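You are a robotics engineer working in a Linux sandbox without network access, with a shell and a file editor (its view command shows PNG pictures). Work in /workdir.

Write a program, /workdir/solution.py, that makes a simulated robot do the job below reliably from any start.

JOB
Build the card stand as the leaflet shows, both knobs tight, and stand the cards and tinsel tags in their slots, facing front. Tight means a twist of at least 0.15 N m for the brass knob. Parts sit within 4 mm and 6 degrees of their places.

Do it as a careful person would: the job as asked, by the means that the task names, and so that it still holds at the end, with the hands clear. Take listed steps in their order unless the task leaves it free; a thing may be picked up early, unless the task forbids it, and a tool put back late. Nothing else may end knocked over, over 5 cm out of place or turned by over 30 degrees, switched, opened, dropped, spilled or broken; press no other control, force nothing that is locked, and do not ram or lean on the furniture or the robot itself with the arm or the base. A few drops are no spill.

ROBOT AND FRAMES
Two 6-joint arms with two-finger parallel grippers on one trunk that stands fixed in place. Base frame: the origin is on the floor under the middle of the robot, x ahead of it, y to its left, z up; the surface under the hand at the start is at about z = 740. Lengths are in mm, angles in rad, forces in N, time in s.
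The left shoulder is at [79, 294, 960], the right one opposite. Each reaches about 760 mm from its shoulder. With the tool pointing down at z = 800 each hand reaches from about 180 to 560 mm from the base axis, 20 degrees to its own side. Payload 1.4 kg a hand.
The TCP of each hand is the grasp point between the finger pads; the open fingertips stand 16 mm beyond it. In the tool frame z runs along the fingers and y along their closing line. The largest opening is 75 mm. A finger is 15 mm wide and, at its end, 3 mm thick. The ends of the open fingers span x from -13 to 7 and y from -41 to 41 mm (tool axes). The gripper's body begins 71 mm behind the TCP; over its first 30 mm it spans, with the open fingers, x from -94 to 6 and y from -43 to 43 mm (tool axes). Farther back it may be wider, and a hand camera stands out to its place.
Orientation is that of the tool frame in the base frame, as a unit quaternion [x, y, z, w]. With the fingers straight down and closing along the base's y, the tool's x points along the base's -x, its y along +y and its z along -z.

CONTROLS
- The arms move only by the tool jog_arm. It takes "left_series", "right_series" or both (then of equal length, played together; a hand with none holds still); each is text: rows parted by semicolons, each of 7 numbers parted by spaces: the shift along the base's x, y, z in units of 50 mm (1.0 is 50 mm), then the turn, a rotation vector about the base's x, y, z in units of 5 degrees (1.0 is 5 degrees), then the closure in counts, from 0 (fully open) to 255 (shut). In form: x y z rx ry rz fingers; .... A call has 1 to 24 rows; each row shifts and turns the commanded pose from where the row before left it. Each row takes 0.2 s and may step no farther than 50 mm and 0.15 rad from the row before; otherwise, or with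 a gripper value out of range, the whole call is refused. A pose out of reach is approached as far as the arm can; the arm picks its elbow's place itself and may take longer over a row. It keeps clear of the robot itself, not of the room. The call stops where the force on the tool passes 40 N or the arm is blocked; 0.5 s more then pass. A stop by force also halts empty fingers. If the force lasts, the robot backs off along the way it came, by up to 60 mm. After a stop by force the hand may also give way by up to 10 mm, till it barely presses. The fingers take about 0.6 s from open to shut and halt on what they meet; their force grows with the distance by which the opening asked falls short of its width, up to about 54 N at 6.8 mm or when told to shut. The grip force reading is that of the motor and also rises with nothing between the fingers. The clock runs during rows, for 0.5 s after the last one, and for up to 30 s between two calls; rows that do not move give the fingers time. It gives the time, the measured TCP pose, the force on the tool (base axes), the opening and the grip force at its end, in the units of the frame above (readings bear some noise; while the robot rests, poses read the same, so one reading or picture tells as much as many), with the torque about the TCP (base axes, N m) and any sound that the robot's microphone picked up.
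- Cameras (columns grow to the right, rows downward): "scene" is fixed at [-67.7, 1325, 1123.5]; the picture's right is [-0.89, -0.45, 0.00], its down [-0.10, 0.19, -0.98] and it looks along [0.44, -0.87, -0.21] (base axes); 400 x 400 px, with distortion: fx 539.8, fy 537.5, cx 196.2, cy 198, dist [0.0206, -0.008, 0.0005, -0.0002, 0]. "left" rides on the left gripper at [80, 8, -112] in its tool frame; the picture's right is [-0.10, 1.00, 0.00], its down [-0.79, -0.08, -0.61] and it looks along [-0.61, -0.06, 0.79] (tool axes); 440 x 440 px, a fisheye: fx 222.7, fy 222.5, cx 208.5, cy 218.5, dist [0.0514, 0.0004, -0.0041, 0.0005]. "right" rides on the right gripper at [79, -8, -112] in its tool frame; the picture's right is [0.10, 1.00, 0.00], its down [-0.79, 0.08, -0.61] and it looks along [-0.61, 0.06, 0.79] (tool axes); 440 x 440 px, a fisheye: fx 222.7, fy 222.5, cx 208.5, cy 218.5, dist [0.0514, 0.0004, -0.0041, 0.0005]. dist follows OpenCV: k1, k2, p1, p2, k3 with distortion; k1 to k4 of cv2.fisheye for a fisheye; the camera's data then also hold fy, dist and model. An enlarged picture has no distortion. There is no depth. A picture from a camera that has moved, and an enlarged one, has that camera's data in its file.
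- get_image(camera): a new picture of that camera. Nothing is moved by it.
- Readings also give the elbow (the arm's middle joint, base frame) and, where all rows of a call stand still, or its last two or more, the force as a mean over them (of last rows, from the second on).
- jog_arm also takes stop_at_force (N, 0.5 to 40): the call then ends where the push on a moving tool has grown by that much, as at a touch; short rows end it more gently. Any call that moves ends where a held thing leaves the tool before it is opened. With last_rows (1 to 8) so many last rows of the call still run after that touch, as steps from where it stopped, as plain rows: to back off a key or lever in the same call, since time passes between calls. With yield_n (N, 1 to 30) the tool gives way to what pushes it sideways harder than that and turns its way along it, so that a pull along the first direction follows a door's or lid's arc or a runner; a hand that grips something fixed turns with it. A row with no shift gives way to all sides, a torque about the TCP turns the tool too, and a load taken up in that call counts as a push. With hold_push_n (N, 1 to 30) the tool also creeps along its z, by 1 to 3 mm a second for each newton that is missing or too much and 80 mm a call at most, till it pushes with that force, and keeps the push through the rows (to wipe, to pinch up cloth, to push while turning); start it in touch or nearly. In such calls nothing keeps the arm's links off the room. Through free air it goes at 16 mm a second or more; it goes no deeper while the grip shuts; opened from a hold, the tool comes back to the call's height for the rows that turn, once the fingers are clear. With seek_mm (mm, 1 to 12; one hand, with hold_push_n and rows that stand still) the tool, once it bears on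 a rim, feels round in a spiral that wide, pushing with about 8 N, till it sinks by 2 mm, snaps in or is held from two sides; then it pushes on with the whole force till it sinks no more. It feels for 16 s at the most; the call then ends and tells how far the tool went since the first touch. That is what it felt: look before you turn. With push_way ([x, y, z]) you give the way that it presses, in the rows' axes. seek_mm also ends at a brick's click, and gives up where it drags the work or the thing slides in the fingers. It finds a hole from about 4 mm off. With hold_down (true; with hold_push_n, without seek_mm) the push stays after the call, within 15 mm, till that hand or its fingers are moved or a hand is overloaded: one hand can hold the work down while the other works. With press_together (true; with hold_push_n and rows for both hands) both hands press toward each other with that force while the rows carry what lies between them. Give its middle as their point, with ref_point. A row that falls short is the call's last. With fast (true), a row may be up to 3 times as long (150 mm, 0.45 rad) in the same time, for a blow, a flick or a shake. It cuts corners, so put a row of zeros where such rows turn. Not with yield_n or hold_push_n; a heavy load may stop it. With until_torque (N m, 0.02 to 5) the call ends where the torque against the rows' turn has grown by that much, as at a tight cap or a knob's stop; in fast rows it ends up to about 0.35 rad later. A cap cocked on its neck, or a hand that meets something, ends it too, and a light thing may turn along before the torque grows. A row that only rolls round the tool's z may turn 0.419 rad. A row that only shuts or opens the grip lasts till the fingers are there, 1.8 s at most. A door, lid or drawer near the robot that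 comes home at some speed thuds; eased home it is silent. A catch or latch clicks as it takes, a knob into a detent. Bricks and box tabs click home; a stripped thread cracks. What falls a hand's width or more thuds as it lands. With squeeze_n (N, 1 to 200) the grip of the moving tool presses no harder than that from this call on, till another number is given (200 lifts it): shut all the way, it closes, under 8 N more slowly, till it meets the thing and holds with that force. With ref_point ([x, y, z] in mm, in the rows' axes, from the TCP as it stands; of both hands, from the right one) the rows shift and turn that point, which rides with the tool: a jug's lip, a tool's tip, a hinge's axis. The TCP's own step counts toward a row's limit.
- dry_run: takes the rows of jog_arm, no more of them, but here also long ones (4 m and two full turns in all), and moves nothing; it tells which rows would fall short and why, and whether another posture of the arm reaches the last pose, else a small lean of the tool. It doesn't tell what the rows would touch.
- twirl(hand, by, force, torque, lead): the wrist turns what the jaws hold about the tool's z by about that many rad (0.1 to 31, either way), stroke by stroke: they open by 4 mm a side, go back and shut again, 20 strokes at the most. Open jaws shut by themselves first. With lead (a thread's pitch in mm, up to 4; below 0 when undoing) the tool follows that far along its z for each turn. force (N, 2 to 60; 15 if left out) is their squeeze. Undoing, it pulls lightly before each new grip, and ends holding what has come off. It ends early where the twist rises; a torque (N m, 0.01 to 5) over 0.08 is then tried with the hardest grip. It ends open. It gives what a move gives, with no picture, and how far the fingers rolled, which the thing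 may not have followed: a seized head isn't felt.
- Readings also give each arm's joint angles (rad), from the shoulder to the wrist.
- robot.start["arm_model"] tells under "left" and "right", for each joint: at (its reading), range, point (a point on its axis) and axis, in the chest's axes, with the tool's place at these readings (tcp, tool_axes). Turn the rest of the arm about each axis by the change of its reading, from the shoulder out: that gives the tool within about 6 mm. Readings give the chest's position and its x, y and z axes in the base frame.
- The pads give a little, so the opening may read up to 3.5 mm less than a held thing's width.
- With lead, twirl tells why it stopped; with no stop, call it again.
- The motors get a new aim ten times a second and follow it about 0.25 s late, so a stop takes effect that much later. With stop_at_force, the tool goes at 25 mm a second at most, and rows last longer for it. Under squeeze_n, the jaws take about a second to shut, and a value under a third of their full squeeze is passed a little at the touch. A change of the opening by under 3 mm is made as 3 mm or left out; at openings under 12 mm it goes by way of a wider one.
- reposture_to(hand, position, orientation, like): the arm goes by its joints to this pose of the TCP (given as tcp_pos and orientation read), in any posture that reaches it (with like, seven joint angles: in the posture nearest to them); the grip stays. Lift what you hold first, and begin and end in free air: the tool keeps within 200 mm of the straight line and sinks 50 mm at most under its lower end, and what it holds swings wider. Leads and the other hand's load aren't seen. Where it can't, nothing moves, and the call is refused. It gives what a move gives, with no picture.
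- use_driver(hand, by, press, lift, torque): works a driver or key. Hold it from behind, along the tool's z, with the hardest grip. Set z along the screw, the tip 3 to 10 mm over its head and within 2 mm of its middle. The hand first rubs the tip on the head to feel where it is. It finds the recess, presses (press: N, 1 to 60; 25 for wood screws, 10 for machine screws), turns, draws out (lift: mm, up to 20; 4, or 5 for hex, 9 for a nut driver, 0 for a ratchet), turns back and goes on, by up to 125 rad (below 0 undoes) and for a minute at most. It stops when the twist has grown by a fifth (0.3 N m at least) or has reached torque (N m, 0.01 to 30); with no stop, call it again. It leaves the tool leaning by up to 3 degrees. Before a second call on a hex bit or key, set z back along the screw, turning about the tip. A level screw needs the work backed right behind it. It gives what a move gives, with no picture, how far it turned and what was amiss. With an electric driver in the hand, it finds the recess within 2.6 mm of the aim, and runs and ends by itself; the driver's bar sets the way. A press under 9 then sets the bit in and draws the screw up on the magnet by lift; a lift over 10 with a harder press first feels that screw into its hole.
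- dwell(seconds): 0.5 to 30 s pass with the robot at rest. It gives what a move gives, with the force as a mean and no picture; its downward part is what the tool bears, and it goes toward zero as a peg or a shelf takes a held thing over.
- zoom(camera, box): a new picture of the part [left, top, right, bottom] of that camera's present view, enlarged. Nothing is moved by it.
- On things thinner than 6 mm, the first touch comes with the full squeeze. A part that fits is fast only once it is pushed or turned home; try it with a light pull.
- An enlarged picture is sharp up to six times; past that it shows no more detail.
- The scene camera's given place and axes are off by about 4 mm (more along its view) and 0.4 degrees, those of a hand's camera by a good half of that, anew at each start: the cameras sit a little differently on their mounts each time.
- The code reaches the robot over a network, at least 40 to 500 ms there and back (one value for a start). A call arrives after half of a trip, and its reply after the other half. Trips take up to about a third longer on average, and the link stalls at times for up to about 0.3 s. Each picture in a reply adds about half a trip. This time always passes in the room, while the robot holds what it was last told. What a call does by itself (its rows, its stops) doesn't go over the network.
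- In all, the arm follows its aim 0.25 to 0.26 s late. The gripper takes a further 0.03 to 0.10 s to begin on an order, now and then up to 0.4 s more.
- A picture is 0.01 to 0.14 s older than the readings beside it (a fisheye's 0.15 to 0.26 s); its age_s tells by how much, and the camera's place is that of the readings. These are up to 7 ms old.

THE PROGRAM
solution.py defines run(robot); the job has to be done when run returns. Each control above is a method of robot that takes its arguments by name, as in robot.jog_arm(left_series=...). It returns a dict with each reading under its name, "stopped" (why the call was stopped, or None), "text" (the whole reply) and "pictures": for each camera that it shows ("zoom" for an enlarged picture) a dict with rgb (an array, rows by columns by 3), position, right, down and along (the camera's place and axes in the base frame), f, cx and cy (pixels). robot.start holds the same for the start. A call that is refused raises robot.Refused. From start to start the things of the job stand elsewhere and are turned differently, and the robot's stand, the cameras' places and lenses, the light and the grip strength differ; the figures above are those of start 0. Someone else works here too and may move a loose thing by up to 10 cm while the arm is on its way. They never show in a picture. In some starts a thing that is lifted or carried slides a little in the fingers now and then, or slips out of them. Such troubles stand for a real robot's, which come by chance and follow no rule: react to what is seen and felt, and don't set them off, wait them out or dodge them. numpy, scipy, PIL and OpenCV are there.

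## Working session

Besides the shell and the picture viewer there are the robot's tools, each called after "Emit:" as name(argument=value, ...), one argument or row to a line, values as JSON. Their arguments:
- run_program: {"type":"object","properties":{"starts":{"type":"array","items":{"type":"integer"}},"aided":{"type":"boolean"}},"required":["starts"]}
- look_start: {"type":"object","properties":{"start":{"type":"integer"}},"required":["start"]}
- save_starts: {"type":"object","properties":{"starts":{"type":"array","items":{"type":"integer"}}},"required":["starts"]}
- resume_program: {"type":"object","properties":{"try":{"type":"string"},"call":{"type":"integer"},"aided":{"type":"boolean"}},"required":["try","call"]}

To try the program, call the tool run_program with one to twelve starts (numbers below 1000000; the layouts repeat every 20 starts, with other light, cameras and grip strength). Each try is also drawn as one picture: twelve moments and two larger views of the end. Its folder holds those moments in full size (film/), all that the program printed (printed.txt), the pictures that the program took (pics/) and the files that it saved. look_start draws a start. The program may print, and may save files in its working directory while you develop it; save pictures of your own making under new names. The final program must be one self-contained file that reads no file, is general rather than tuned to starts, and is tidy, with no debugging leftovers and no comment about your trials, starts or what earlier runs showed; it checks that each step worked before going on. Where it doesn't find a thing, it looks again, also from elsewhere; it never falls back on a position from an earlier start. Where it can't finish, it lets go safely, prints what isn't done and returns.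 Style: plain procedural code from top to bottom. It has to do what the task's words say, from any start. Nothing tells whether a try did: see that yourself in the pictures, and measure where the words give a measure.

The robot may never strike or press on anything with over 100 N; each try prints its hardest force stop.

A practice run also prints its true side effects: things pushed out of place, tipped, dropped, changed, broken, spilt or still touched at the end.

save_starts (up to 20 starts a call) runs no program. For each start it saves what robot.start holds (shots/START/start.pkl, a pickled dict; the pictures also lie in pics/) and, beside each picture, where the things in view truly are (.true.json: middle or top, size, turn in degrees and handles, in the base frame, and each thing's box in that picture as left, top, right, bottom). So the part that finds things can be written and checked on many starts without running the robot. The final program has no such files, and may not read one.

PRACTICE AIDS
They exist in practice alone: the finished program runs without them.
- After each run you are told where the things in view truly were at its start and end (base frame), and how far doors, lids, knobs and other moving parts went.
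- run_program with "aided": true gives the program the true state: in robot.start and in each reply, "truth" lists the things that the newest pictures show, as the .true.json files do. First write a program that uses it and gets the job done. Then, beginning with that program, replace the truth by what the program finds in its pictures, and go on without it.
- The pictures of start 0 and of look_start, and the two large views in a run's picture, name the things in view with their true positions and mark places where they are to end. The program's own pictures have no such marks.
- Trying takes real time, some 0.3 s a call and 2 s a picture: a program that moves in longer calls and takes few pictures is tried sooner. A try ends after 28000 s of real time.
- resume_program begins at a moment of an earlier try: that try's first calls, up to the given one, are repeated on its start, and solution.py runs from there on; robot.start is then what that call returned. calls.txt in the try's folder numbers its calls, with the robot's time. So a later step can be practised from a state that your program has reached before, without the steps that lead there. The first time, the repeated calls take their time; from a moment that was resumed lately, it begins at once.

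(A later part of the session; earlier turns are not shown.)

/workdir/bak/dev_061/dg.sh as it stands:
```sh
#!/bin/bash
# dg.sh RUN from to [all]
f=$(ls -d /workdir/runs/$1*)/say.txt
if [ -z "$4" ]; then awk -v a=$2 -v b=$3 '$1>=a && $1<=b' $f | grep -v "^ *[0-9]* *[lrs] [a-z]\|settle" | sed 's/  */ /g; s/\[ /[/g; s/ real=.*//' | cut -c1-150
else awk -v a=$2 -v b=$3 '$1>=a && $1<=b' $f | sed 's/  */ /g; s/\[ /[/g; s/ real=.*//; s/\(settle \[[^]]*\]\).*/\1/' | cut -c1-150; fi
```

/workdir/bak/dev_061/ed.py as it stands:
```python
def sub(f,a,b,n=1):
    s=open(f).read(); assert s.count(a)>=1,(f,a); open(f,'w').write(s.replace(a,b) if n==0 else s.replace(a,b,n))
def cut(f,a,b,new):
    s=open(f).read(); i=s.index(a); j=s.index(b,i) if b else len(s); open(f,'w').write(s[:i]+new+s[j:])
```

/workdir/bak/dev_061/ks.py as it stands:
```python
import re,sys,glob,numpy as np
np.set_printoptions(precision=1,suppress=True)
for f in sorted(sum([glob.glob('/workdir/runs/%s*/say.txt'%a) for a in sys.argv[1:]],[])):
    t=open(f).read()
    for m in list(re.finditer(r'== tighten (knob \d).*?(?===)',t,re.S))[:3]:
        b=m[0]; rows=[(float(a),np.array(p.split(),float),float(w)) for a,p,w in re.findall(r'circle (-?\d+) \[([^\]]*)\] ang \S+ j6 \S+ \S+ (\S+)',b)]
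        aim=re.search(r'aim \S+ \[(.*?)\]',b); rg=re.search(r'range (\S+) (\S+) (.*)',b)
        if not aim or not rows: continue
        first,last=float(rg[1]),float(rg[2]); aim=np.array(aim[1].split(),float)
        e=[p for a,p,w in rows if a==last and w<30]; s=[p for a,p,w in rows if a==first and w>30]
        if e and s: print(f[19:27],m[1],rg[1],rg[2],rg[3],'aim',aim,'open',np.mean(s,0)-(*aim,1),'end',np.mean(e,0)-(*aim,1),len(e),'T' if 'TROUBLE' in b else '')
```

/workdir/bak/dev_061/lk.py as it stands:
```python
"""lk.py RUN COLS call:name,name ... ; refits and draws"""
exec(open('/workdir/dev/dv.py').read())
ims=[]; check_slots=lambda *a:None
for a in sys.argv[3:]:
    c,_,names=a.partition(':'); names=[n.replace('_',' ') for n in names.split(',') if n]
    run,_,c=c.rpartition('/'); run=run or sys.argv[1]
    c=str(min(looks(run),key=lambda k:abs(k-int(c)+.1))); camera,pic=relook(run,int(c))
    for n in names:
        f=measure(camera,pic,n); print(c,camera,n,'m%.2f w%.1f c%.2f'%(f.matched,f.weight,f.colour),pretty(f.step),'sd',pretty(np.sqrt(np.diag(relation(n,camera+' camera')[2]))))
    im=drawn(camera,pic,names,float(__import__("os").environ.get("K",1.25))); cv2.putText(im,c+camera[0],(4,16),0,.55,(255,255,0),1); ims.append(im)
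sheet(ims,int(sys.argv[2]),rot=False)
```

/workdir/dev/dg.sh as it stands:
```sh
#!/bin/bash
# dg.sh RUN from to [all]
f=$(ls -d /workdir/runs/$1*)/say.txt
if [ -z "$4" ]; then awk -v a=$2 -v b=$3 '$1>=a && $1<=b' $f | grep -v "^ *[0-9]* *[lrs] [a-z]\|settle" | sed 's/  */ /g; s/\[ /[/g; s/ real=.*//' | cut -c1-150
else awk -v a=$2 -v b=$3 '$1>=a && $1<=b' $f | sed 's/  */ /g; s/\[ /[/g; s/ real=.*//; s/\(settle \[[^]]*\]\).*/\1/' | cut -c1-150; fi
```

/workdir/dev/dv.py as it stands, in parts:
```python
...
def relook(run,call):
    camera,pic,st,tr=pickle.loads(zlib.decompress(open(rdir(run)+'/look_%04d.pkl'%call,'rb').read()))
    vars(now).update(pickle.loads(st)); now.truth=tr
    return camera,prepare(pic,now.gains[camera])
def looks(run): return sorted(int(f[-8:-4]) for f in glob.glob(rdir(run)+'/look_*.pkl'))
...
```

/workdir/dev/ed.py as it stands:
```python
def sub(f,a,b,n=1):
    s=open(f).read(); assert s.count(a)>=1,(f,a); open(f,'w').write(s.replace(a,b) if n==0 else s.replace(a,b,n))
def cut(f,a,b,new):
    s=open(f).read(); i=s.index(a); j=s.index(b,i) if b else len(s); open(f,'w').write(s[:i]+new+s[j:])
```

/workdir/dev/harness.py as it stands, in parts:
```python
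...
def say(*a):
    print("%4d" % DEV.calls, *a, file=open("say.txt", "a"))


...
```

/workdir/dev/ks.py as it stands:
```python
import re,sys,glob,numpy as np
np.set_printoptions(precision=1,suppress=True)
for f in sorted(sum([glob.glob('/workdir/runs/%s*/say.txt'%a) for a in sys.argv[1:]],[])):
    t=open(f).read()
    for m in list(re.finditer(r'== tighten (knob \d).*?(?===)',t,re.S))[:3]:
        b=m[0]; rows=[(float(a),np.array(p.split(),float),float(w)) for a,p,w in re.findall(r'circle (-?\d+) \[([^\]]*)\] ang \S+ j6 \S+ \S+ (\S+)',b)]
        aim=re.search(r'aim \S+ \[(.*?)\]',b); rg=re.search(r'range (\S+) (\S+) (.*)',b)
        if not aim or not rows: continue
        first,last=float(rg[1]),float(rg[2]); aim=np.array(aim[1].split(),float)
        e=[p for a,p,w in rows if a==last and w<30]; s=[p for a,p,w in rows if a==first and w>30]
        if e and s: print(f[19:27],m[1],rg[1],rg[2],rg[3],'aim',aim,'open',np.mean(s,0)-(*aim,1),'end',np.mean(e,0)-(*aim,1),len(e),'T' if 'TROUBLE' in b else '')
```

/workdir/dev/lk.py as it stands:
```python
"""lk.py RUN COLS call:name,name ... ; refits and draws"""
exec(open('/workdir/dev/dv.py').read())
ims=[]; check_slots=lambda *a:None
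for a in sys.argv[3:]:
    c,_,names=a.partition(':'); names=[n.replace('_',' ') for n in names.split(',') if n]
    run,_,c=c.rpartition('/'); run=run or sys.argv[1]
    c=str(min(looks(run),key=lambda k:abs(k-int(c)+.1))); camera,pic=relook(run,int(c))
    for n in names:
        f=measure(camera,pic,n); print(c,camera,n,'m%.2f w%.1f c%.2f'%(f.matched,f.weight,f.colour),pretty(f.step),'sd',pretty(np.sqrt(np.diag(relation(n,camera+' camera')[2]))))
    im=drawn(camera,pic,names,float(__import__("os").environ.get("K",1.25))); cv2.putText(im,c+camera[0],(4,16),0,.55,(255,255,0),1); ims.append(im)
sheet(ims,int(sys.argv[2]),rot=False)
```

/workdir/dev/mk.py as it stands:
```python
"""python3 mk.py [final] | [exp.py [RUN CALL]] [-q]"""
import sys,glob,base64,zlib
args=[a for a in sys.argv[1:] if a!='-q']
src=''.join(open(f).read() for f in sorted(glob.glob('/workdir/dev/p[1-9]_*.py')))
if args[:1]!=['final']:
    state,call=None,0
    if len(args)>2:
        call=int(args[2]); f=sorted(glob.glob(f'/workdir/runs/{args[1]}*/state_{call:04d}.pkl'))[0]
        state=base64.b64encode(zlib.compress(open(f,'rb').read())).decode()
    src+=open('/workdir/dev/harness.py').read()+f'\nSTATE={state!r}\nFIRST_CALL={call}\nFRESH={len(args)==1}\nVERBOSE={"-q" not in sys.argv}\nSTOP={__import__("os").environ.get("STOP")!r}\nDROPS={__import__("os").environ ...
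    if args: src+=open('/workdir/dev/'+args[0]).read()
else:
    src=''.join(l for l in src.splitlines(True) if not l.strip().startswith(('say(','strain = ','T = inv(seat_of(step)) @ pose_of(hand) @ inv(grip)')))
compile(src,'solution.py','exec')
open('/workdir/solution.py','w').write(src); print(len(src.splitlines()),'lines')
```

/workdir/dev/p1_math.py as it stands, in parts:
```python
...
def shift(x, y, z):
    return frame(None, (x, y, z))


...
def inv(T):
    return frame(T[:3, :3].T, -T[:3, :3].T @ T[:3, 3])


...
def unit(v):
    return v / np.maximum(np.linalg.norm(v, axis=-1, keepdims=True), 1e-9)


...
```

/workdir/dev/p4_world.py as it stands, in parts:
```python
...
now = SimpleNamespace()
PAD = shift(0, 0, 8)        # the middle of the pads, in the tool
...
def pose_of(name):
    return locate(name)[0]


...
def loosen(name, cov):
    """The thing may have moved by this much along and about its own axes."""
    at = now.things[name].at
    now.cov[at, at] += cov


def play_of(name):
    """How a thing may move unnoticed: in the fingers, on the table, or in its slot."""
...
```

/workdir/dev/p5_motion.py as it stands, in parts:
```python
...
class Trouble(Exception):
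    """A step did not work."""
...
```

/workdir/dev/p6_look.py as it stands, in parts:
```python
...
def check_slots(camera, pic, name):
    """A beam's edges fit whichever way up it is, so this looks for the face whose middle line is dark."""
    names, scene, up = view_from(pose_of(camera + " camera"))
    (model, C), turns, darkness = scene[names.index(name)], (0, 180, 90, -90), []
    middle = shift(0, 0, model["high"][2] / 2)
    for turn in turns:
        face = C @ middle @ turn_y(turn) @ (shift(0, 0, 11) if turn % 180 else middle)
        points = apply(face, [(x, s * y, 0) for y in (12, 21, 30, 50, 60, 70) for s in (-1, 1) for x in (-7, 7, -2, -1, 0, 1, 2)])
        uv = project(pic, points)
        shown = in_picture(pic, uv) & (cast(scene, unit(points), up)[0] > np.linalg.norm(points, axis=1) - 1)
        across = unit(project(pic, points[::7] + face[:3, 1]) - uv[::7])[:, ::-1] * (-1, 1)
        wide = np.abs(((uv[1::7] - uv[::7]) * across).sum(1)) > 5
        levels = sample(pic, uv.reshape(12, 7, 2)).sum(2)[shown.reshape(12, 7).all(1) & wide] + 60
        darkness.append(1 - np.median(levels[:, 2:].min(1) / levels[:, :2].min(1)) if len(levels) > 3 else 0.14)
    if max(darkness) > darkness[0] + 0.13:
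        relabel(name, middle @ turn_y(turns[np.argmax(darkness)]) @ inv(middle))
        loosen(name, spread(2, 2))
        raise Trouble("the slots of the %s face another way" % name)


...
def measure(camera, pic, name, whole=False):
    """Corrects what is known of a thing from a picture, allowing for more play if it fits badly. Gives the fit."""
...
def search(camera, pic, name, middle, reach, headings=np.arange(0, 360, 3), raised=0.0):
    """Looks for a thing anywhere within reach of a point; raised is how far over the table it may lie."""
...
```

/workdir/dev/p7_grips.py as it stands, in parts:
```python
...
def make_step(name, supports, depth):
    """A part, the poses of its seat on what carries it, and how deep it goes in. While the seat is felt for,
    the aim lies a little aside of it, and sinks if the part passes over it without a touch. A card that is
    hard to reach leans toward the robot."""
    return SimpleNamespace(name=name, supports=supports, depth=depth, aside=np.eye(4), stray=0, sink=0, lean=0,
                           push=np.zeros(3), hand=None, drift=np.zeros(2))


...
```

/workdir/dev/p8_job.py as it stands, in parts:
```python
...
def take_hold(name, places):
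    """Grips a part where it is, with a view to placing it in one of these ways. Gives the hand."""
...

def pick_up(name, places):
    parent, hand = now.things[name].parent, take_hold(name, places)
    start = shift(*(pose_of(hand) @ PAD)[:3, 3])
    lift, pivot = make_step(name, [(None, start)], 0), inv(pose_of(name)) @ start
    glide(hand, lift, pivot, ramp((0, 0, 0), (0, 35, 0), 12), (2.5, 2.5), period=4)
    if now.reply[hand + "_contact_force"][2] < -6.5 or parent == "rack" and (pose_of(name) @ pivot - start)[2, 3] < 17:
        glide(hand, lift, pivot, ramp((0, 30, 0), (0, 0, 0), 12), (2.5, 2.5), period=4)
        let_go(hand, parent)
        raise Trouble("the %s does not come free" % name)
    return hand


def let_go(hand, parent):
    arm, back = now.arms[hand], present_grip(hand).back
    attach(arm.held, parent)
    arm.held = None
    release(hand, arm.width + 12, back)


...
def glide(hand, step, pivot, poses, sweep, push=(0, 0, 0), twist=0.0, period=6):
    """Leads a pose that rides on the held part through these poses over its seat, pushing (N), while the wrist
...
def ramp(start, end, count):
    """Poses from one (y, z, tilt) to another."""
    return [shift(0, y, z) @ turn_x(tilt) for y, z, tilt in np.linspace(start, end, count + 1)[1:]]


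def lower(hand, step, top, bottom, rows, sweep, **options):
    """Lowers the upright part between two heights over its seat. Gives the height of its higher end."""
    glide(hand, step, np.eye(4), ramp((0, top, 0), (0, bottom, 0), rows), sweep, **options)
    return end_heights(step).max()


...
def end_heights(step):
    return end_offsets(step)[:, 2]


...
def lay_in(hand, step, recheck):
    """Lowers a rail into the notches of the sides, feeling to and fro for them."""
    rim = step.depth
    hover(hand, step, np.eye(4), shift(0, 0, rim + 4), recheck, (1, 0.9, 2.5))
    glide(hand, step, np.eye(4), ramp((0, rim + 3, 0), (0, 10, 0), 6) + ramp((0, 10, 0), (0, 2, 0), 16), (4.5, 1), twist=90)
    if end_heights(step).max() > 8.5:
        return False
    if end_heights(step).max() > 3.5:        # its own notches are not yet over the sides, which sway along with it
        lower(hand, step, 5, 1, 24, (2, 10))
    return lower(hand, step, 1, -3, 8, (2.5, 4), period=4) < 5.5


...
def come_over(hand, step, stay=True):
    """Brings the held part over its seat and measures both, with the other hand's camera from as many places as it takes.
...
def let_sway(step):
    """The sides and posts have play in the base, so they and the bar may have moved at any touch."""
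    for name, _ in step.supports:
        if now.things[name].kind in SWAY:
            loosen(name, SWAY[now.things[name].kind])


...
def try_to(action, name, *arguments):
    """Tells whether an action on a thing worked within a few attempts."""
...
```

View /workdir/pics/a.png

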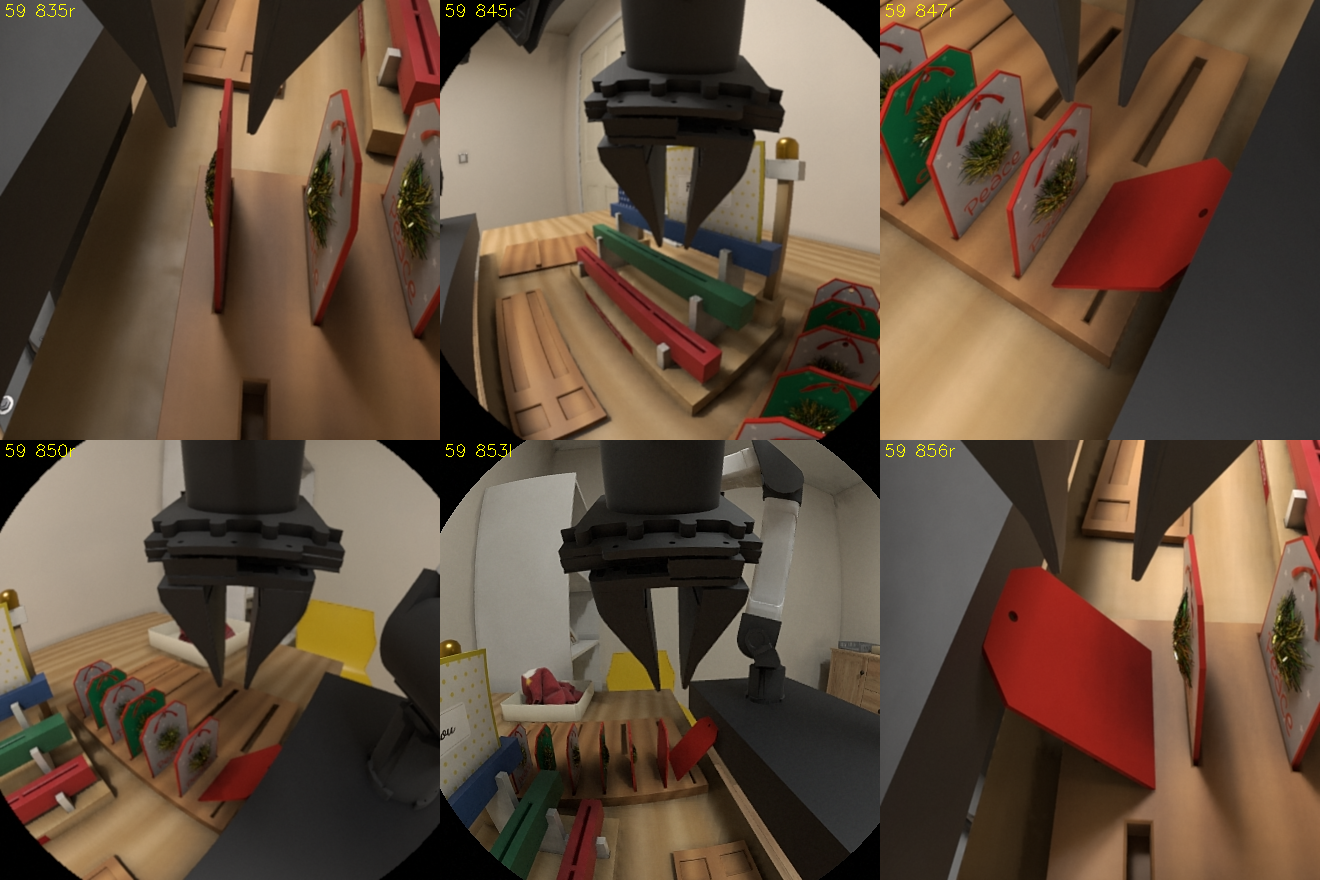

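```bash
cd /workdir/dev; cat > lf.py <<'E'
import re,glob,sys
import numpy as np
rows=[]
for d in sorted(sum([glob.glob('/workdir/runs/%s_*'%r) for r in sys.argv[1:]],[])):
    name=None; fresh=False
    for l in open(d+'/say.txt'):
        m=re.search(r'== do_step (.*) t=',l)
        if m: name=m[1]; fresh=True
        if 'hand_over' in l or '== insert' in l: fresh=False
        if fresh and 'glide' in l and re.search('card|tag|side',name):
            v=[float(x) for x in re.findall(r'-?\d+\.\d*',l.split('glide')[1])]
            rows.append((d[-3:],name,l.split()[0],v[0],v[1],v[2],v[4],v[-1])); fresh=False
a=np.array([r[3:] for r in rows]); print(len(a),a.mean(0).round(1),a.std(0).round(1))
for r in rows:
    if abs(r[3])>5.5 or r[5]<29 or r[7]<-5: print(r)
E
python3 lf.py 053 058 059 061
```

```text
493 [ 1.9 -0.4 33.7 -0.3 -1.8] [1.6 1.3 2.7 0.4 0.7]
('121', 'tag 1', '891', -1.3, -0.2, 27.5, 0.3, -0.6)
('124', 'winter card', '743', -2.0, 2.1, 24.7, 0.9, -2.3)
('124', 'navy card', '876', -0.4, 0.2, 27.2, 0.3, -1.6)
('124', 'tag 3', '1236', -0.3, 0.8, 28.0, 0.2, -1.8)
('124', 'tag 1', '1303', 5.6, -1.9, 35.2, -1.5, -2.3)
('126', 'tag 2', '1066', -0.9, 0.7, 28.6, 0.2, -1.9)
('127', 'tag 1', '879', -0.2, 1.5, 26.7, 0.2, -1.7)
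('128', 'tag 1', '1012', -0.6, 0.2, 28.8, 0.1, -2.4)
('129', 'navy card', '745', -0.2, -0.8, 28.6, 0.2, -1.1)
('130', 'tag 1', '979', -0.1, -0.3, 27.9, 0.2, -2.1)
('131', 'navy card', '730', -0.3, 0.4, 24.9, 0.0, -1.5)
('131', 'tag 2', '939', -0.9, 0.8, 28.6, 0.2, -1.6)
('131', 'tag 4', '964', -0.1, -0.1, 27.5, 0.1, -1.1)
('135', 'navy card', '790', -0.8, 0.7, 26.6, 0.2, -0.8)
('136', 'tag 1', '1098', -0.5, 1.1, 27.8, 0.1, -2.3)
('136', 'tag 2', '1134', -1.2, 1.7, 28.2, 0.3, -1.2)
('137', 'tag 1', '934', -0.3, -0.0, 27.5, 0.1, -2.8)
('138', 'tag 3', '867', -0.2, 0.5, 27.5, 0.3, -2.2)
('143', 'tag 3', '821', -0.5, 1.0, 28.3, -0.1, -1.7)
('143', 'tag 4', '959', -0.4, 1.4, 28.0, 0.1, -2.1)
('147', 'tag 1', '895', -0.9, 0.1, 27.4, 0.2, -2.0)
('148', 'tag 2', '964', -0.5, 0.7, 27.5, 0.2, -0.6)
('149', 'navy card', '718', -1.4, 0.9, 28.6, 0.3, -2.0)
('149', 'tag 4', '1009', -0.6, 1.0, 26.7, 0.2, -1.5)
('150', 'tag 1', '931', -0.4, 0.8, 25.6, 0.3, -1.2)
('151', 'navy card', '740', -0.5, 0.6, 25.8, 0.1, -2.2)
('154', 'tag 1', '878', -0.5, 0.6, 27.1, -0.0, -2.5)
('155', 'navy card', '716', -0.2, 1.3, 25.3, 0.5, -2.5)
('155', 'tag 4', '933', -0.8, 0.5, 28.9, 0.1, -1.6)
('156', 'tag 1', '911', -0.4, 0.9, 28.4, 0.1, -1.1)
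('157', 'tag 1', '947', -1.4, 1.0, 27.6, 0.1, -2.0)
('158', 'tag 2', '1091', -1.1, 0.5, 28.2, 0.4, -2.7)
('159', 'tag 0', '839', -13.2, -1.3, 26.8, 3.1, -10.6)
('160', 'tag 1', '917', -0.1, 0.6, 25.9, 0.4, -2.9)
('161', 'tag 1', '1037', -0.2, 0.8, 25.6, -0.0, -1.5)
('162', 'tag 1', '915', -0.3, 0.7, 25.9, -0.0, -2.1)
('163', 'navy card', '1075', -1.8, 0.5, 25.8, 0.3, -2.0)
('163', 'tag 3', '1185', -0.7, 1.0, 27.9, 0.0, -2.1)
('166', 'tag 1', '975', -0.9, 0.6, 28.8, 0.1, -1.4)
('166', 'tag 2', '1000', -0.3, 0.4, 28.8, 0.1, -2.0)
('167', 'tag 1', '947', -0.4, -0.1, 27.0, 0.1, -2.3)
```

```bash
cd /workdir/dev; python3 - <<'E'
from ed import sub
sub('p8_job.py','''def pick_up(name, places):
    parent, hand = now.things[name].parent, take_hold(name, places)
    start = shift(*(pose_of(hand) @ PAD)[:3, 3])
    lift, pivot = make_step(name, [(None, start)], 0), inv(pose_of(name)) @ start
    glide(hand, lift, pivot, ramp((0, 0, 0), (0, 35, 0), 12), (2.5, 2.5), period=4)
    if now.reply[hand + "_contact_force"][2] < -6.5 or parent == "rack" and (pose_of(name) @ pivot - start)[2, 3] < 17:
        glide(hand, lift, pivot, ramp((0, 30, 0), (0, 0, 0), 12), (2.5, 2.5), period=4)
        let_go(hand, parent)
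        raise Trouble("the %s does not come free" % name)
    return hand
''','''def pick_up(name, places):
    """Grips a part and lifts it. One that sticks is set back, unless it comes free on the way. Gives the hand."""
    def hoist(low, high):
        glide(hand, lift, pivot, ramp((0, low, 0), (0, high, 0), 12), (2.5, 2.5), period=4)
        return (pose_of(name) @ pivot - start)[2, 3]

    parent, hand = now.things[name].parent, take_hold(name, places)
    start = shift(*(pose_of(hand) @ PAD)[:3, 3])
    lift, pivot = make_step(name, [(None, start)], 0), inv(pose_of(name)) @ start
    if hoist(0, 35) < 17 and parent == "rack" or now.reply[hand + "_contact_force"][2] < -6.5:
        if hoist(30, 2) < 9:
            let_go(hand, parent)
            raise Trouble("the %s does not come free" % name)
        hoist(9, 35)
    return hand
''')
E
n=$(grep "do_step red rail" ../runs/061_start158/say.txt | head -1 | awk '{print $1}'); ./dg.sh 061_start158 $n $((n+150)) | cut -c1-150 | grep -v doubt | head -80
```

```text
 68 seated? side 1 [0.3 0.3 0.8 | 0.3 -0.6 0.1] [0.5 1.1]
 68 == do_step red rail t=142
 68 refind red rail
 72 close_on left red rail pad [0. 0. 14.1] z [0. 0.3 -1. ]
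 76 glide [2.3 0.4 30.6 | 0.1 -0.6 0.0] [15.5 17.2] [-0.5, -0.3, -3.1]
 76 == insert left red rail t=166
 89 glide [-0.7 0.5 5.6 | 0.2 0.2 -0.0] [5.2 6.1] [1.9, -1.2, 1.9]
 90 glide [-0.4 1.0 5.7 | 0.3 0.1 -0.0] [5. 6.3] [-0.3, -1.1, 2.2]
 91 glide [-0.1 0.7 5.4 | 0.2 0.0 0.0] [5. 5.9] [1.8, -2.3, 3.8]
 92 glide [3.0 -3.7 25.4 | -0.7 -0.7 -0.0] [26.9 23.9] [1.1, -1.1, -2.9]
 97 glide [-0.6 1.5 12.1 | 0.1 0.1 -0.2] [11.8 12.4] [0.8, 0.1, 4.8]
 98 glide [1.5 -1.6 24.6 | -0.4 -0.3 -0.1] [25.5 23.7] [-0.2, -0.2, -2.2]
 101 TROUBLE red rail the slots of the red rail face another way
 101 refind base
 105 == do_step red rail t=242
 105 hand_over left
 108 TROUBLE red rail the slots of the red rail face another way
 108 refind base
 112 == do_step red rail t=261
 112 == insert left red rail t=261
 123 glide [0.0 0.1 7.0 | 0.3 -0.1 -0.1] [6.5 7.5] [-0.8, 0.6, 4.2]
 124 glide [0.2 -1.7 6.3 | -0.2 -0.2 0.0] [6.7 5.8] [0.7, -0.6, 3.1]
 125 glide [0.4 -1.0 5.7 | -0.3 -0.3 0.2] [6.3 5. ] [-2.0, 1.6, 4.8]
 126 glide [2.4 -3.5 26.0 | -0.4 -0.2 -0.1] [26.8 25.2] [2.3, -2.1, -1.8]
 131 glide [-0.5 -1.0 6.5 | -0.1 0.0 -0.2] [6.7 6.2] [-2.4, 2.7, 1.4]
 132 glide [-0.3 -1.7 6.4 | -0.3 -0.3 -0.1] [7. 5.8] [2.7, -3.2, 4.8]
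 133 glide [-0.2 -1.0 5.9 | -0.2 -0.2 0.0] [6.4 5.5] [-4.1, 3.7, 3.8]
 134 glide [1.0 -2.8 23.6 | -0.4 -0.2 0.0] [24.3 22.8] [-0.6, 0.1, -2.8]
 140 glide [-0.1 -1.7 7.4 | 0.1 -0.2 -0.0] [7.1 7.7] [0.1, -0.7, 1.5]
 141 glide [-0.4 -1.8 7.2 | 0.2 -0.2 -0.1] [6.8 7.5] [-0.9, 0.9, 2.8]
 142 glide [0.1 -1.0 7.1 | 0.1 -0.1 -0.0] [6.9 7.2] [-1.1, 0.9, 3.7]
 143 glide [1.2 -3.7 24.9 | -0.2 -0.2 0.1] [25.3 24.5] [-1.0, 0.7, -1.8]
 156 glide [-0.1 0.9 7.6 | 0.1 0.1 -0.0] [7.5 7.7] [-1.1, 0.6, 2.2]
 157 glide [0.4 -1.5 6.3 | -0.6 -0.0 0.0] [7.5 5. ] [-0.9, 0.9, 3.3]
 158 glide [0.3 -1.8 6.0 | -0.5 -0.1 0.0] [7.1 4.9] [-1.8, 0.8, 4.2]
 159 glide [3.7 -4.5 25.9 | -0.9 -0.7 0.0] [27.7 24.1] [1.6, -1.2, -1.7]
 164 glide [0.0 0.0 7.7 | 0.2 -0.4 -0.3] [7.4 8.1] [-1.9, 1.5, 1.8]
 165 glide [0.5 -0.7 7.2 | -0.1 -0.5 -0.1] [7.5 6.9] [1.2, -0.1, 2.8]
 166 glide [0.4 -1.1 6.9 | -0.1 -0.5 -0.1] [7.1 6.6] [-0.9, 1.6, 4.5]
 167 glide [0.7 -2.0 24.0 | -0.2 -0.5 -0.1] [24.5 23.6] [1.1, -1.0, -2.1]
 171 glide [0.0 -1.4 7.5 | 0.1 -0.2 -0.2] [7.2 7.8] [0.9, -0.2, 4.2]
 172 glide [0.7 -0.5 7.4 | 0.3 -0.2 -0.0] [6.8 8. ] [-1.8, 1.7, 2.0]
 173 glide [1.0 -0.4 7.3 | 0.3 -0.2 -0.0] [6.6 7.9] [-1.0, 1.2, 3.6]
 174 glide [2.8 -3.7 24.3 | -0.3 -0.4 -0.0] [24.9 23.8] [1.0, -0.9, -2.3]
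 174 TROUBLE red rail the red rail does not go in
 174 refind base
 178 == do_step red rail t=450
 178 hand_over left
 183 close_on right red rail pad [0. 30. 13.] z [-1. -0.3 0. ]
 188 hand_over right
 193 close_on left red rail pad [0. 0. 14.1] z [0. 0.3 -1. ]
 198 == insert left red rail t=502
 204 TROUBLE red rail the slots of the red rail face another way
 204 refind base
 208 == do_step red rail t=533
 208 hand_over left
 211 TROUBLE red rail the slots of the red rail face another way
 211 refind base
 215 == do_step red rail t=555
 215 == insert left red rail t=555
```

```bash
cd /workdir/dev; ./dg.sh 061_start158 215 240 | cut -c1-150 | grep -v doubt | head -20; python3 -c "
from dv import *
L=looks('061_start158'); print([c for c in L if 68<c<235])"; K=1 python3 lk.py 061_start158 4 "72:red rail" "80:red rail" "101:red rail" "108:red rail" "181:red rail" "182:red rail" "204:red rail" "211:red rail" 2>&1 | tail -3
```

```text
 215 == do_step red rail t=555
 215 == insert left red rail t=555
 226 glide [-1.5 0.5 6.9 | 0.1 0.3 -0.4] [6.6 7.1] [-2.4, 2.7, 3.0]
 227 glide [-1.3 -0.5 5.3 | -0.2 0.3 -0.3] [5.7 4.8] [-0.7, 1.7, 1.9]
 228 glide [-1.6 -0.2 4.4 | -0.1 0.3 -0.3] [4.5 4.3] [-1.4, 1.7, 3.7]
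 230 seated? red rail [-1.4 -0.4 4.5 | -1.3 0.1 -0.3] [7.2 1.9]
 231 glide [0.7 -2.2 23.9 | -0.5 -0.1 -0.2] [25.1 22.8] [1.3, -0.3, -2.7]
 235 glide [0.3 0.6 3.6 | 0.4 -0.4 -0.3] [2.8 4.5] [1.0, 0.0, 0.5]
 236 glide [-0.6 -0.3 0.1 | 0.1 -0.4 0.0] [-0.1 0.4] [-1.6, 2.3, 0.6]
 237 glide [0.2 1.1 -0.4 | 0.3 -0.4 0.0] [-1. 0.1] [-2.5, 1.7, 0.9]
 239 seated? red rail [0.3 0.6 -0.5 | 0.3 -0.4 -0.1] [-1. 0.1]
[70, 72, 80, 81, 82, 83, 86, 87, 94, 95, 100, 101, 103, 105, 108, 110, 112, 116, 117, 118, 119, 121, 122, 128, 129, 136, 137, 147, 148, 149, 150, 152, 153, 161, 162, 169, 170, 176, 178, 182, 183, 192, 193, 203, 204, 206, 208, 211, 213, 215, 218, 219, 220, 221, 223, 224, 229, 230, 233, 234]
182 left red rail m0.76 w43.3 c0.37 [ -0.2  -0.9   0.4 | -0.2   0.1   0.1] sd [  0.1   0.4   0.7 |  0.4   0.3   0.1]
204 right red rail m0.63 w58.4 c0.43 [ -1.4   0.5   1.1 | -0.3   0.1   0.0] sd [  0.3   1.1   0.2 |  0.1   0.6   0.1]
211 left red rail m0.88 w8.5 c0.59 [ -0.3  -0.3  -0.7 | -0.1   0.0   0.1] sd [  0.4   1.4   1.5 |  0.4   0.7   0.2]
```

View /workdir/pics/a.png

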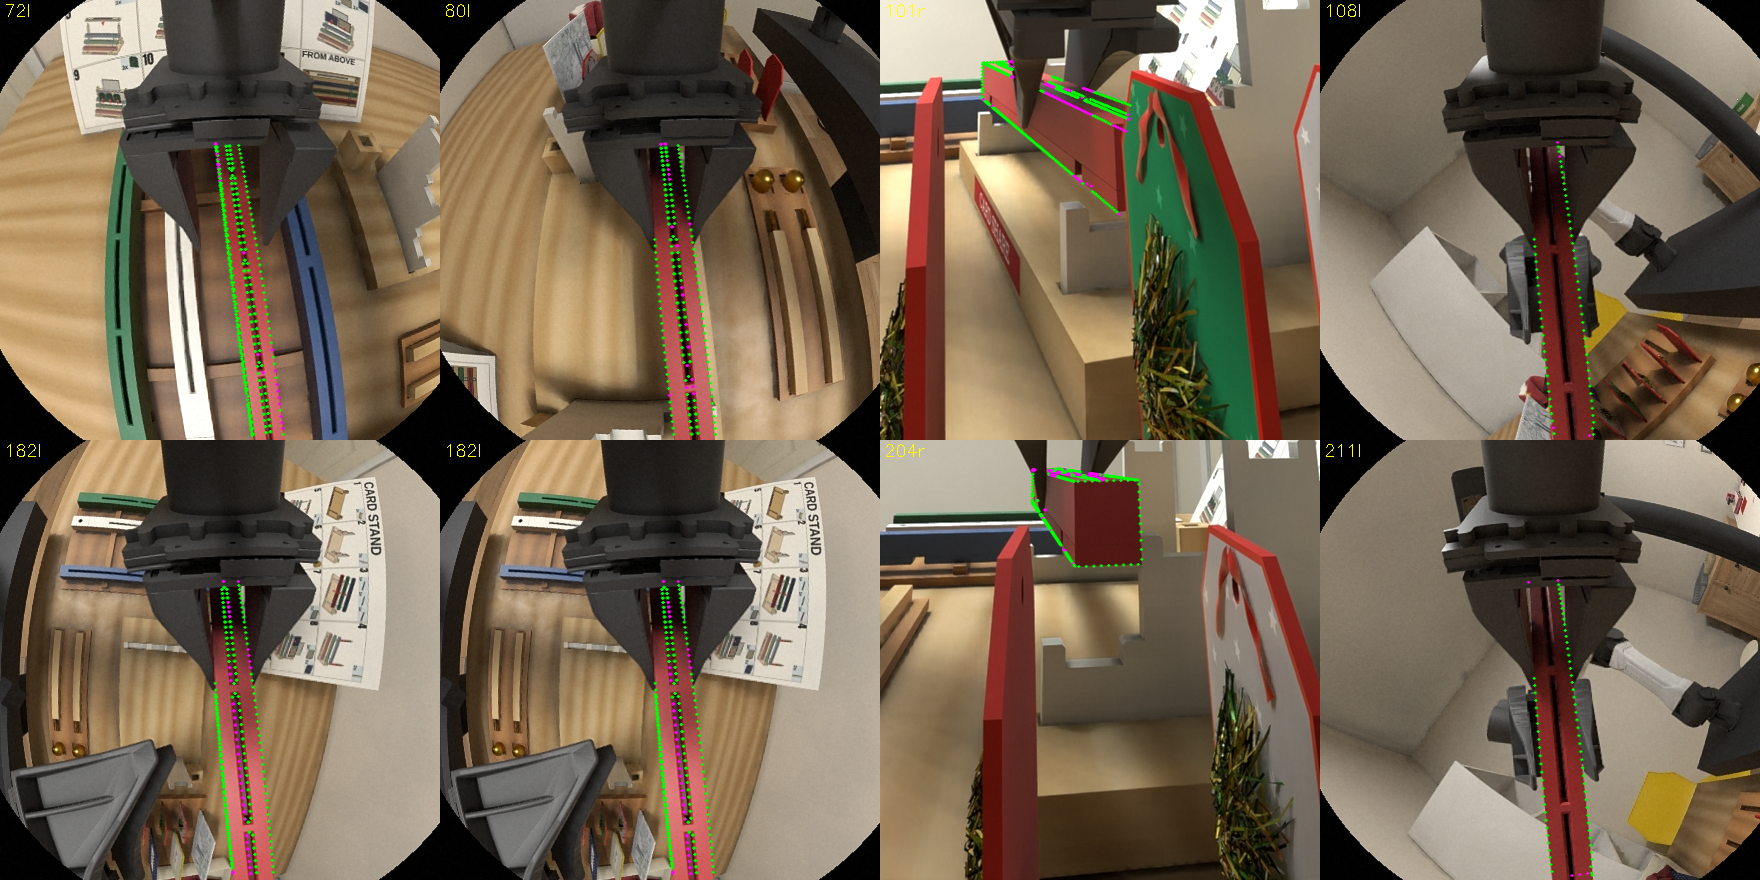

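```bash
cd /workdir/dev; python3 - <<'E'
from ed import sub
sub('p6_look.py','''        wide = np.abs(((uv[1::7] - uv[::7]) * across).sum(1)) > 5
''','''        wide = (np.abs(((uv[1::7] - uv[::7]) * across).sum(1)) > 5) & (unit(points[::7]) @ face[:3, 2] < -0.3)
''')
E
cat > tcs.py <<'E'
from dv import *
for call in (101,108,204,211,72,80):
    camera,pic=relook('061_start158',call)
    try:
        for n in ('side 0','side 1','red rail'): measure(camera,pic,n)
        print(call,'ok')
    except Trouble as e: print(call,e)
E
python3 tcs.py; cat > ra.py <<'E'
import re,glob,sys,collections
cnt=collections.Counter()
for d in sorted(sum([glob.glob('/workdir/runs/%s_*'%r) for r in sys.argv[1:]],[])):
    name=None; n=collections.defaultdict(list); ins=False
    for l in open(d+'/say.txt'):
        m=re.search(r'== (\w+) (?:left |right )?(.*) t=',l)
        if m: name=m[2]; ins=m[1]=='insert'; prev=None
        if ins and 'glide' in l and re.search('rail|bar|post',name):
            v=[float(x) for x in re.findall(r'-?\d+\.\d*',l.split('glide')[1])]
            top={'p':38,'b':36}.get(name[0] if name!='blue rail' else 'r',20)
            if v[2]>top and prev is not None: n[name].append('%.0f'%prev)
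            prev=max(v[6:8]) if v[2]<=top else None
    for k,v in n.items():
        cnt[k.split()[-1] if 'rail' in k else k[:4],min(len(v),4)]+=1
        if len(v)>=3: print(d[-3:],k,' '.join(v))
print(sorted(cnt.items()))
E
python3 ra.py 053 058 059 061
```

```text
101 ok
108 the slots of the red rail face another way
204 ok
211 the slots of the red rail face another way
72 ok
80 ok
126 bar 27 29 28
128 green rail 6 6 5 7 8
133 blue rail 13 3 2
137 blue rail 7 7 8 9 11
140 bar 28 28 27
153 red rail 5 7 6
156 green rail 6 5 4
157 blue rail 5 12 5
158 red rail 6 12 6 6 7 7 7 8 4
159 post 0 29 29 29 30
160 bar 29 29 29
161 post 1 30 30 30 29
161 bar 27 27 26 27 26 26 27 26 26
[(('bar', 1), 10), (('bar', 2), 1), (('bar', 3), 3), (('bar', 4), 1), (('post', 1), 7), (('post', 2), 1), (('post', 4), 2), (('rail', 1), 10), (('rail', 2), 6), (('rail', 3), 4), (('rail', 4), 3)]
```

```bash
cd /workdir/dev; python3 - <<'E'
from ed import sub
sub('p8_job.py','lower(hand, step, 5, 1, 24, (2, 10))','lower(hand, step, 8, 1.5, 24, (2, 9))')
E
cat > x8.py <<'E'
def experiment():
    step = now.steps["red rail"]
    step.stray = 0
    recheck = come_over("left", step)
    for k, y in enumerate((0, 0, 2.5, -2.5, 4, -4, 0, 2.5, -2.5)):
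        step.aside = shift(0, y, 0)
        say("TRY", y)
        down = lay_in("left", step, recheck)
        lower("left", step, end_heights(step).min(), step.depth + 12, 12, (2, 2), period=4)
        loosen(step.name, play_of(step.name) / 4)
        let_sway(step)
    print(try_to(do_step, "red rail", step))
E
python3 mk.py x8.py 061_start158 76; grep -n "TROUBLE\|STOPPED" ../runs/061_start163/say.txt | cut -c1-120; python3 ks.py 061_start163 | cut -c1-250
```

```text
2643 lines
644: 568 STOPPED stopped in row 1 (right hand): the held thing left the tool; the commanded pose is now the measured one
645: 568 TROUBLE knob 1 stopped in row 1 (right hand): the held thing left the tool; the commanded pose is now the measu
963: 972 TROUBLE knob 1 the knob 1 does not get tight
1503:1392 STOPPED stopped in row 24 (right hand): the held thing left the tool; the commanded pose is now the measured o
1504:1395 TROUBLE rack the rack does not slide
tart163/ knob 0 25 -90 [ 0.4  0.3 -0.9] aim [0.5 2.5] open [ 3.  -1.4  4.8] end [ 1.9 -2.4 -0.3] 18 
tart163/ knob 1 25 -70 [ 0.5  0.5 -0.7] aim [0.3 1.8] open [ 3.3 -1.   5.7] end [-1.2 -1.8 -0.4] 27 T
```

Emit:
resume_program(
  try="061_start158",
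  call=76,
)

```text
start 158: the program ran to its end; ended at 714 s after 197 calls; force stops 0; side effects: none; picture: runs/062_start158/film.png
truly, at the start (base frame, mm): stand base middle [437.0, 104.0, 768.0], turned -88.0 degrees; stepped side middle [238.0, -275.0, 804.0], turned -94.0 degrees; stepped side middle [318.0, -279.0, 804.0], turned -94.0 degrees; red rail middle [375.0, 400.0, 770.0], turned 3.0 degrees; green rail middle [369.0, 503.0, 770.0], turned 3.0 degrees; blue rail middle [377.0, 348.0, 770.0], turned 3.0 degrees; post middle [222.0, 133.0, 753.0], turned 90.0 degrees; post middle [266.0, 133.0, 753.0], turned 90.0 degrees; top bar middle [372.0, 451.0, 767.0], turned 3.0 degrees; tinsel tag middle [267.0, -153.0, 795.0], turned -94.0 degrees; tinsel tag middle [310.0, -156.0, 795.0], turned -94.0 degrees; tinsel tag middle [396.0, -162.0, 795.0], turned -94.0 degrees; tinsel tag middle [482.0, -168.0, 795.0], turned -94.0 degrees; tinsel tag middle [224.0, -150.0, 795.0], turned -94.0 degrees; tinsel tag middle [353.0, -159.0, 795.0], turned -94.0 degrees; tinsel tag middle [439.0, -165.0, 795.0], turned -94.0 degrees
truly, at the end (base frame, mm): stand base middle [437.0, 104.0, 768.0], turned -88.0 degrees; stepped side middle [414.0, 221.0, 806.0], turned 2.0 degrees; stepped side middle [424.0, -15.0, 806.0], turned 2.0 degrees; red rail middle [379.0, 102.0, 787.0], turned -88.0 degrees; green rail middle [369.0, 503.0, 770.0], turned 3.0 degrees; blue rail middle [377.0, 348.0, 770.0], turned 3.0 degrees; post middle [222.0, 133.0, 753.0], turned 90.0 degrees; post middle [266.0, 133.0, 753.0], turned 90.0 degrees; top bar middle [372.0, 451.0, 767.0], turned 3.0 degrees; tinsel tag middle [267.0, -153.0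, 795.0], turned -94.0 degrees; tinsel tag middle [310.0, -156.0, 795.0], turned -94.0 degrees; tinsel tag middle [396.0, -162.0, 795.0], turned -94.0 degrees; tinsel tag middle [482.0, -168.0, 795.0], turned -94.0 degrees; tinsel tag middle [224.0, -150.0, 795.0], turned -94.0 degrees; tinsel tag middle [353.0, -159.0, 795.0], turned -94.0 degrees; tinsel tag middle [439.0, -165.0, 795.0], turned -94.0 degrees
red rail: the red rail does not go in
True
```

```bash
cd /workdir/dev; grep -E "TRY|glide|seated|TROUBLE" ../runs/062_start158/say.txt | sed 's/  */ /g' | cut -c1-110
```

```text
 84 TRY 0
 91 glide [ -0.2 -0.2 6.6 | 0.1 -0.4 0.0] [6.4 6.8] [-1.5, 0.5, 3.1]
 92 glide [ -0.3 -2.9 5.4 | -0.5 -0.4 0.1] [6.4 4.5] [0.5, -0.8, 2.2]
 93 glide [ 0.4 -2.6 5.4 | -0.5 -0.5 -0.0] [6.5 4.3] [0.1, 0.3, 4.2]
 94 glide [ 0.4 -2.0 25.7 | -0.2 -0.2 0.0] [26.1 25.2] [-3.6, 3.2, -1.0]
 94 TRY 0
 99 glide [ -0.5 -0.3 6.6 | 0.1 -0.2 -0.2] [6.5 6.7] [-0.1, 0.6, 1.5]
 100 glide [ 0.2 -1.5 5.3 | -0.3 -0.3 -0.0] [5.9 4.8] [-1.2, 2.2, 1.8]
 101 glide [ -0.4 -2.5 5.5 | -0.1 -0.2 -0.2] [5.7 5.3] [-2.6, 1.9, 4.2]
 102 glide [ 0.7 -4.5 26.3 | -0.3 -0.2 -0.2] [27. 25.6] [3.2, -2.9, -1.9]
 102 TRY 2.5
 109 glide [ -1.3 4.7 5.9 | 0.5 0.1 0.0] [4.9 6.9] [-0.5, 0.4, -0.1]
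 110 glide [ -1.3 6.2 4.5 | 1.0 -0.1 -0.1] [2.5 6.5] [-0.1, 0.4, 1.0]
 111 glide [ -1.0 6.7 4.1 | 1.0 -0.2 0.1] [2. 6.3] [-0.5, -0.4, 3.4]
 112 glide [ 1.5 1.6 22.7 | 0.2 -0.1 0.0] [22.4 23.1] [-0.1, 0.1, -2.4]
 112 TRY -2.5
 119 glide [ -2.1 -2.1 5.1 | 0.3 0.5 0.0] [4.5 5.7] [0.2, 0.6, 0.2]
 120 glide [ -1.6 -1.2 4.5 | 0.6 0.4 0.0] [3.3 5.8] [0.8, -0.6, 0.3]
 121 glide [ -1.5 -1.0 4.1 | 0.7 0.3 0.1] [2.6 5.5] [-0.3, 0.4, 2.5]
 122 glide [ 1.7 -5.4 25.0 | -0.4 -0.2 0.1] [25.8 24.2] [0.0, 0.9, -2.7]
 122 TRY 4
 126 glide [ -1.0 4.7 5.0 | 0.5 0.1 -0.2] [4. 6.] [0.7, -0.8, 0.0]
 127 glide [ -0.9 6.9 3.7 | 0.9 0.0 -0.2] [1.9 5.6] [0.8, -1.3, 1.1]
 128 glide [ -0.4 6.7 3.3 | 0.7 -0.1 -0.1] [1.8 4.8] [1.2, -1.2, 3.1]
 129 glide [ 1.9 1.2 24.8 | -0.3 -0.4 -0.0] [25.5 24.1] [-0.2, 0.5, -3.2]
 129 TRY -4
 134 glide [ -1.5 -2.9 4.4 | 0.5 0.3 -0.2] [3.4 5.3] [0.1, -0.9, 1.2]
 135 glide [ -1.8 -1.9 3.8 | 0.8 0.3 -0.1] [2.2 5.5] [0.4, 0.8, 1.7]
 136 glide [ -1.5 -1.7 3.5 | 0.8 0.3 -0.1] [1.9 5.2] [-0.4, 1.6, 3.9]
 137 glide [ 0.2 -5.3 23.5 | -0.0 0.1 -0.0] [23.6 23.4] [-0.5, 0.7, -2.6]
 137 TRY 0
 141 glide [ -1.9 2.7 4.0 | 0.9 0.4 -0.2] [2.3 5.8] [0.7, -0.9, 1.1]
 142 glide [ -1.7 2.8 3.8 | 0.9 0.2 -0.1] [2. 5.6] [-1.5, 0.7, 2.1]
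 143 glide [ -1.4 2.2 3.6 | 0.8 0.1 -0.1] [2. 5.2] [1.7, -1.2, 4.2]
 144 glide [ 1.0 -1.0 22.3 | -0.0 0.1 0.2] [22.3 22.2] [1.8, -1.3, -3.1]
 144 TRY 2.5
 148 glide [ -1.2 5.3 4.8 | 0.5 0.2 0.1] [3.8 5.8] [0.7, -1.7, 1.6]
 149 glide [ -1.4 5.7 4.2 | 0.8 0.2 -0.1] [2.6 5.9] [-0.2, 1.1, 1.0]
 150 glide [ -1.1 6.5 3.9 | 0.8 0.0 -0.2] [2.2 5.5] [-1.5, 1.4, 3.7]
 151 glide [ 2.1 1.0 24.3 | -0.2 -0.2 0.1] [24.6 23.9] [-0.3, 0.6, -2.7]
 151 TRY -2.5
 156 glide [ -2.1 -1.3 5.0 | 0.3 0.3 -0.0] [4.3 5.7] [-0.7, 1.4, 0.6]
 157 glide [ -2.0 -0.3 4.1 | 0.7 0.2 -0.1] [2.7 5.5] [-1.3, 2.2, 1.3]
 158 glide [ -1.6 0.2 3.7 | 0.7 0.1 0.0] [2.3 5.1] [-1.6, 1.1, 4.1]
 159 glide [ 1.0 -6.2 23.6 | -0.3 -0.2 0.0] [24.2 23. ] [0.8, -0.9, -1.6]
 171 glide [ -0.6 0.3 6.8 | 0.1 -0.1 -0.3] [6.6 6.9] [-1.4, 1.5, 2.7]
 172 glide [ -0.5 -1.8 6.3 | -0.2 -0.2 -0.1] [6.7 6. ] [-0.3, 0.5, 3.5]
 173 glide [ 0.0 -1.7 6.0 | -0.2 -0.2 -0.1] [6.4 5.6] [-3.6, 3.5, 4.0]
 174 glide [ 1.2 -2.8 23.2 | -0.2 -0.1 -0.1] [23.6 22.9] [-1.4, 0.1, -2.2]
 179 glide [ 0.3 0.2 6.8 | 0.0 -0.3 0.0] [6.8 6.8] [-2.4, 1.9, 1.4]
 180 glide [ 0.4 -0.7 6.2 | -0.2 -0.3 0.1] [6.5 5.8] [-2.5, 1.8, 2.0]
 181 glide [ 0.5 -0.9 5.9 | -0.2 -0.3 -0.1] [6.3 5.6] [-1.3, 0.9, 4.3]
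 182 glide [ 1.4 -1.2 23.9 | -0.2 -0.2 0.2] [24.4 23.5] [-2.8, 1.6, -1.9]
 186 glide [ 0.7 -1.3 7.1 | -0.0 -0.2 -0.2] [7.2 7.1] [0.0, 0.4, 2.0]
 187 glide [ 1.2 -2.1 6.5 | -0.2 -0.4 -0.2] [6.9 6.1] [0.1, -0.3, 3.1]
 188 glide [ 1.0 -2.4 6.3 | -0.1 -0.3 -0.3] [6.5 6. ] [-3.6, 1.5, 3.7]
 189 glide [ 2.4 -4.4 24.2 | -0.2 -0.2 -0.3] [24.6 23.8] [-0.5, 2.0, -2.1]
 200 glide [ 1.7 -0.5 6.8 | -0.2 -0.3 0.1] [7.3 6.3] [0.8, -0.3, 2.5]
 201 glide [ 0.5 -2.2 6.1 | -0.4 -0.1 0.1] [6.8 5.3] [-0.6, -0.1, 3.6]
 202 glide [ 1.0 -1.8 5.7 | -0.4 -0.3 0.1] [6.5 4.9] [-1.7, 3.0, 4.3]
 203 glide [ 2.6 -1.7 23.3 | -0.4 -0.3 0.1] [24.1 22.5] [-0.6, -0.6, -1.6]
 210 glide [ 0.4 -0.5 7.2 | 0.1 -0.4 -0.2] [7. 7.3] [1.2, -1.3, 2.8]
 211 glide [ 0.1 -1.0 6.8 | -0.0 -0.5 -0.2] [6.9 6.8] [1.2, -0.7, 2.3]
 212 glide [ 0.1 -1.0 6.3 | -0.0 -0.5 -0.2] [6.4 6.3] [-0.1, 1.7, 3.7]
 213 glide [ -0.8 -1.3 23.6 | -0.2 -0.2 0.0] [23.9 23.3] [0.4, -0.2, -3.0]
 217 glide [ 0.9 -1.2 6.7 | -0.1 -0.3 0.1] [6.9 6.6] [-0.7, 0.1, 2.9]
 218 glide [ 1.2 -1.4 6.6 | -0.1 -0.5 0.1] [6.8 6.5] [-0.2, -0.4, 3.5]
 219 glide [ 1.4 -1.3 6.2 | -0.1 -0.5 0.0] [6.4 6.1] [-0.6, 1.1, 5.9]
 220 glide [ 0.3 -1.6 22.3 | 0.0 -0.1 0.0] [22.3 22.4] [-0.5, 0.4, -2.7]
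 220 TROUBLE red rail the red rail does not go in
 259 glide [ -0.8 0.1 7.1 | 0.3 0.4 -0.6] [6.6 7.6] [-2.9, 2.3, 1.6]
 260 glide [ -0.5 -0.4 6.3 | 0.1 0.2 -0.4] [6.1 6.5] [0.2, 1.0, 1.5]
 261 glide [ -0.8 -0.9 5.9 | 0.1 0.3 -0.4] [5.7 6.1] [-0.8, 1.1, 3.8]
 262 glide [ 1.2 -3.3 24.9 | -0.1 -0.1 -0.3] [25. 24.8] [-1.5, 2.3, -0.8]
 266 glide [ -0.4 1.0 2.6 | 0.3 0.0 -0.2] [2.1 3.2] [-1.7, 1.6, 0.3]
 267 glide [ -0.7 1.2 -0.2 | 0.3 -0.1 -0.1] [-0.8 0.3] [-1.9, 1.8, 2.3]
 269 seated? red rail [ -0.8 1.2 -0.9 | 0.3 -0.2 -0.0] [-1.5 -0.3]
 273 seated? red rail [ -0.4 0.7 -0.4 | 0.3 -1.3 -0.1] [-1. 0.3]
```

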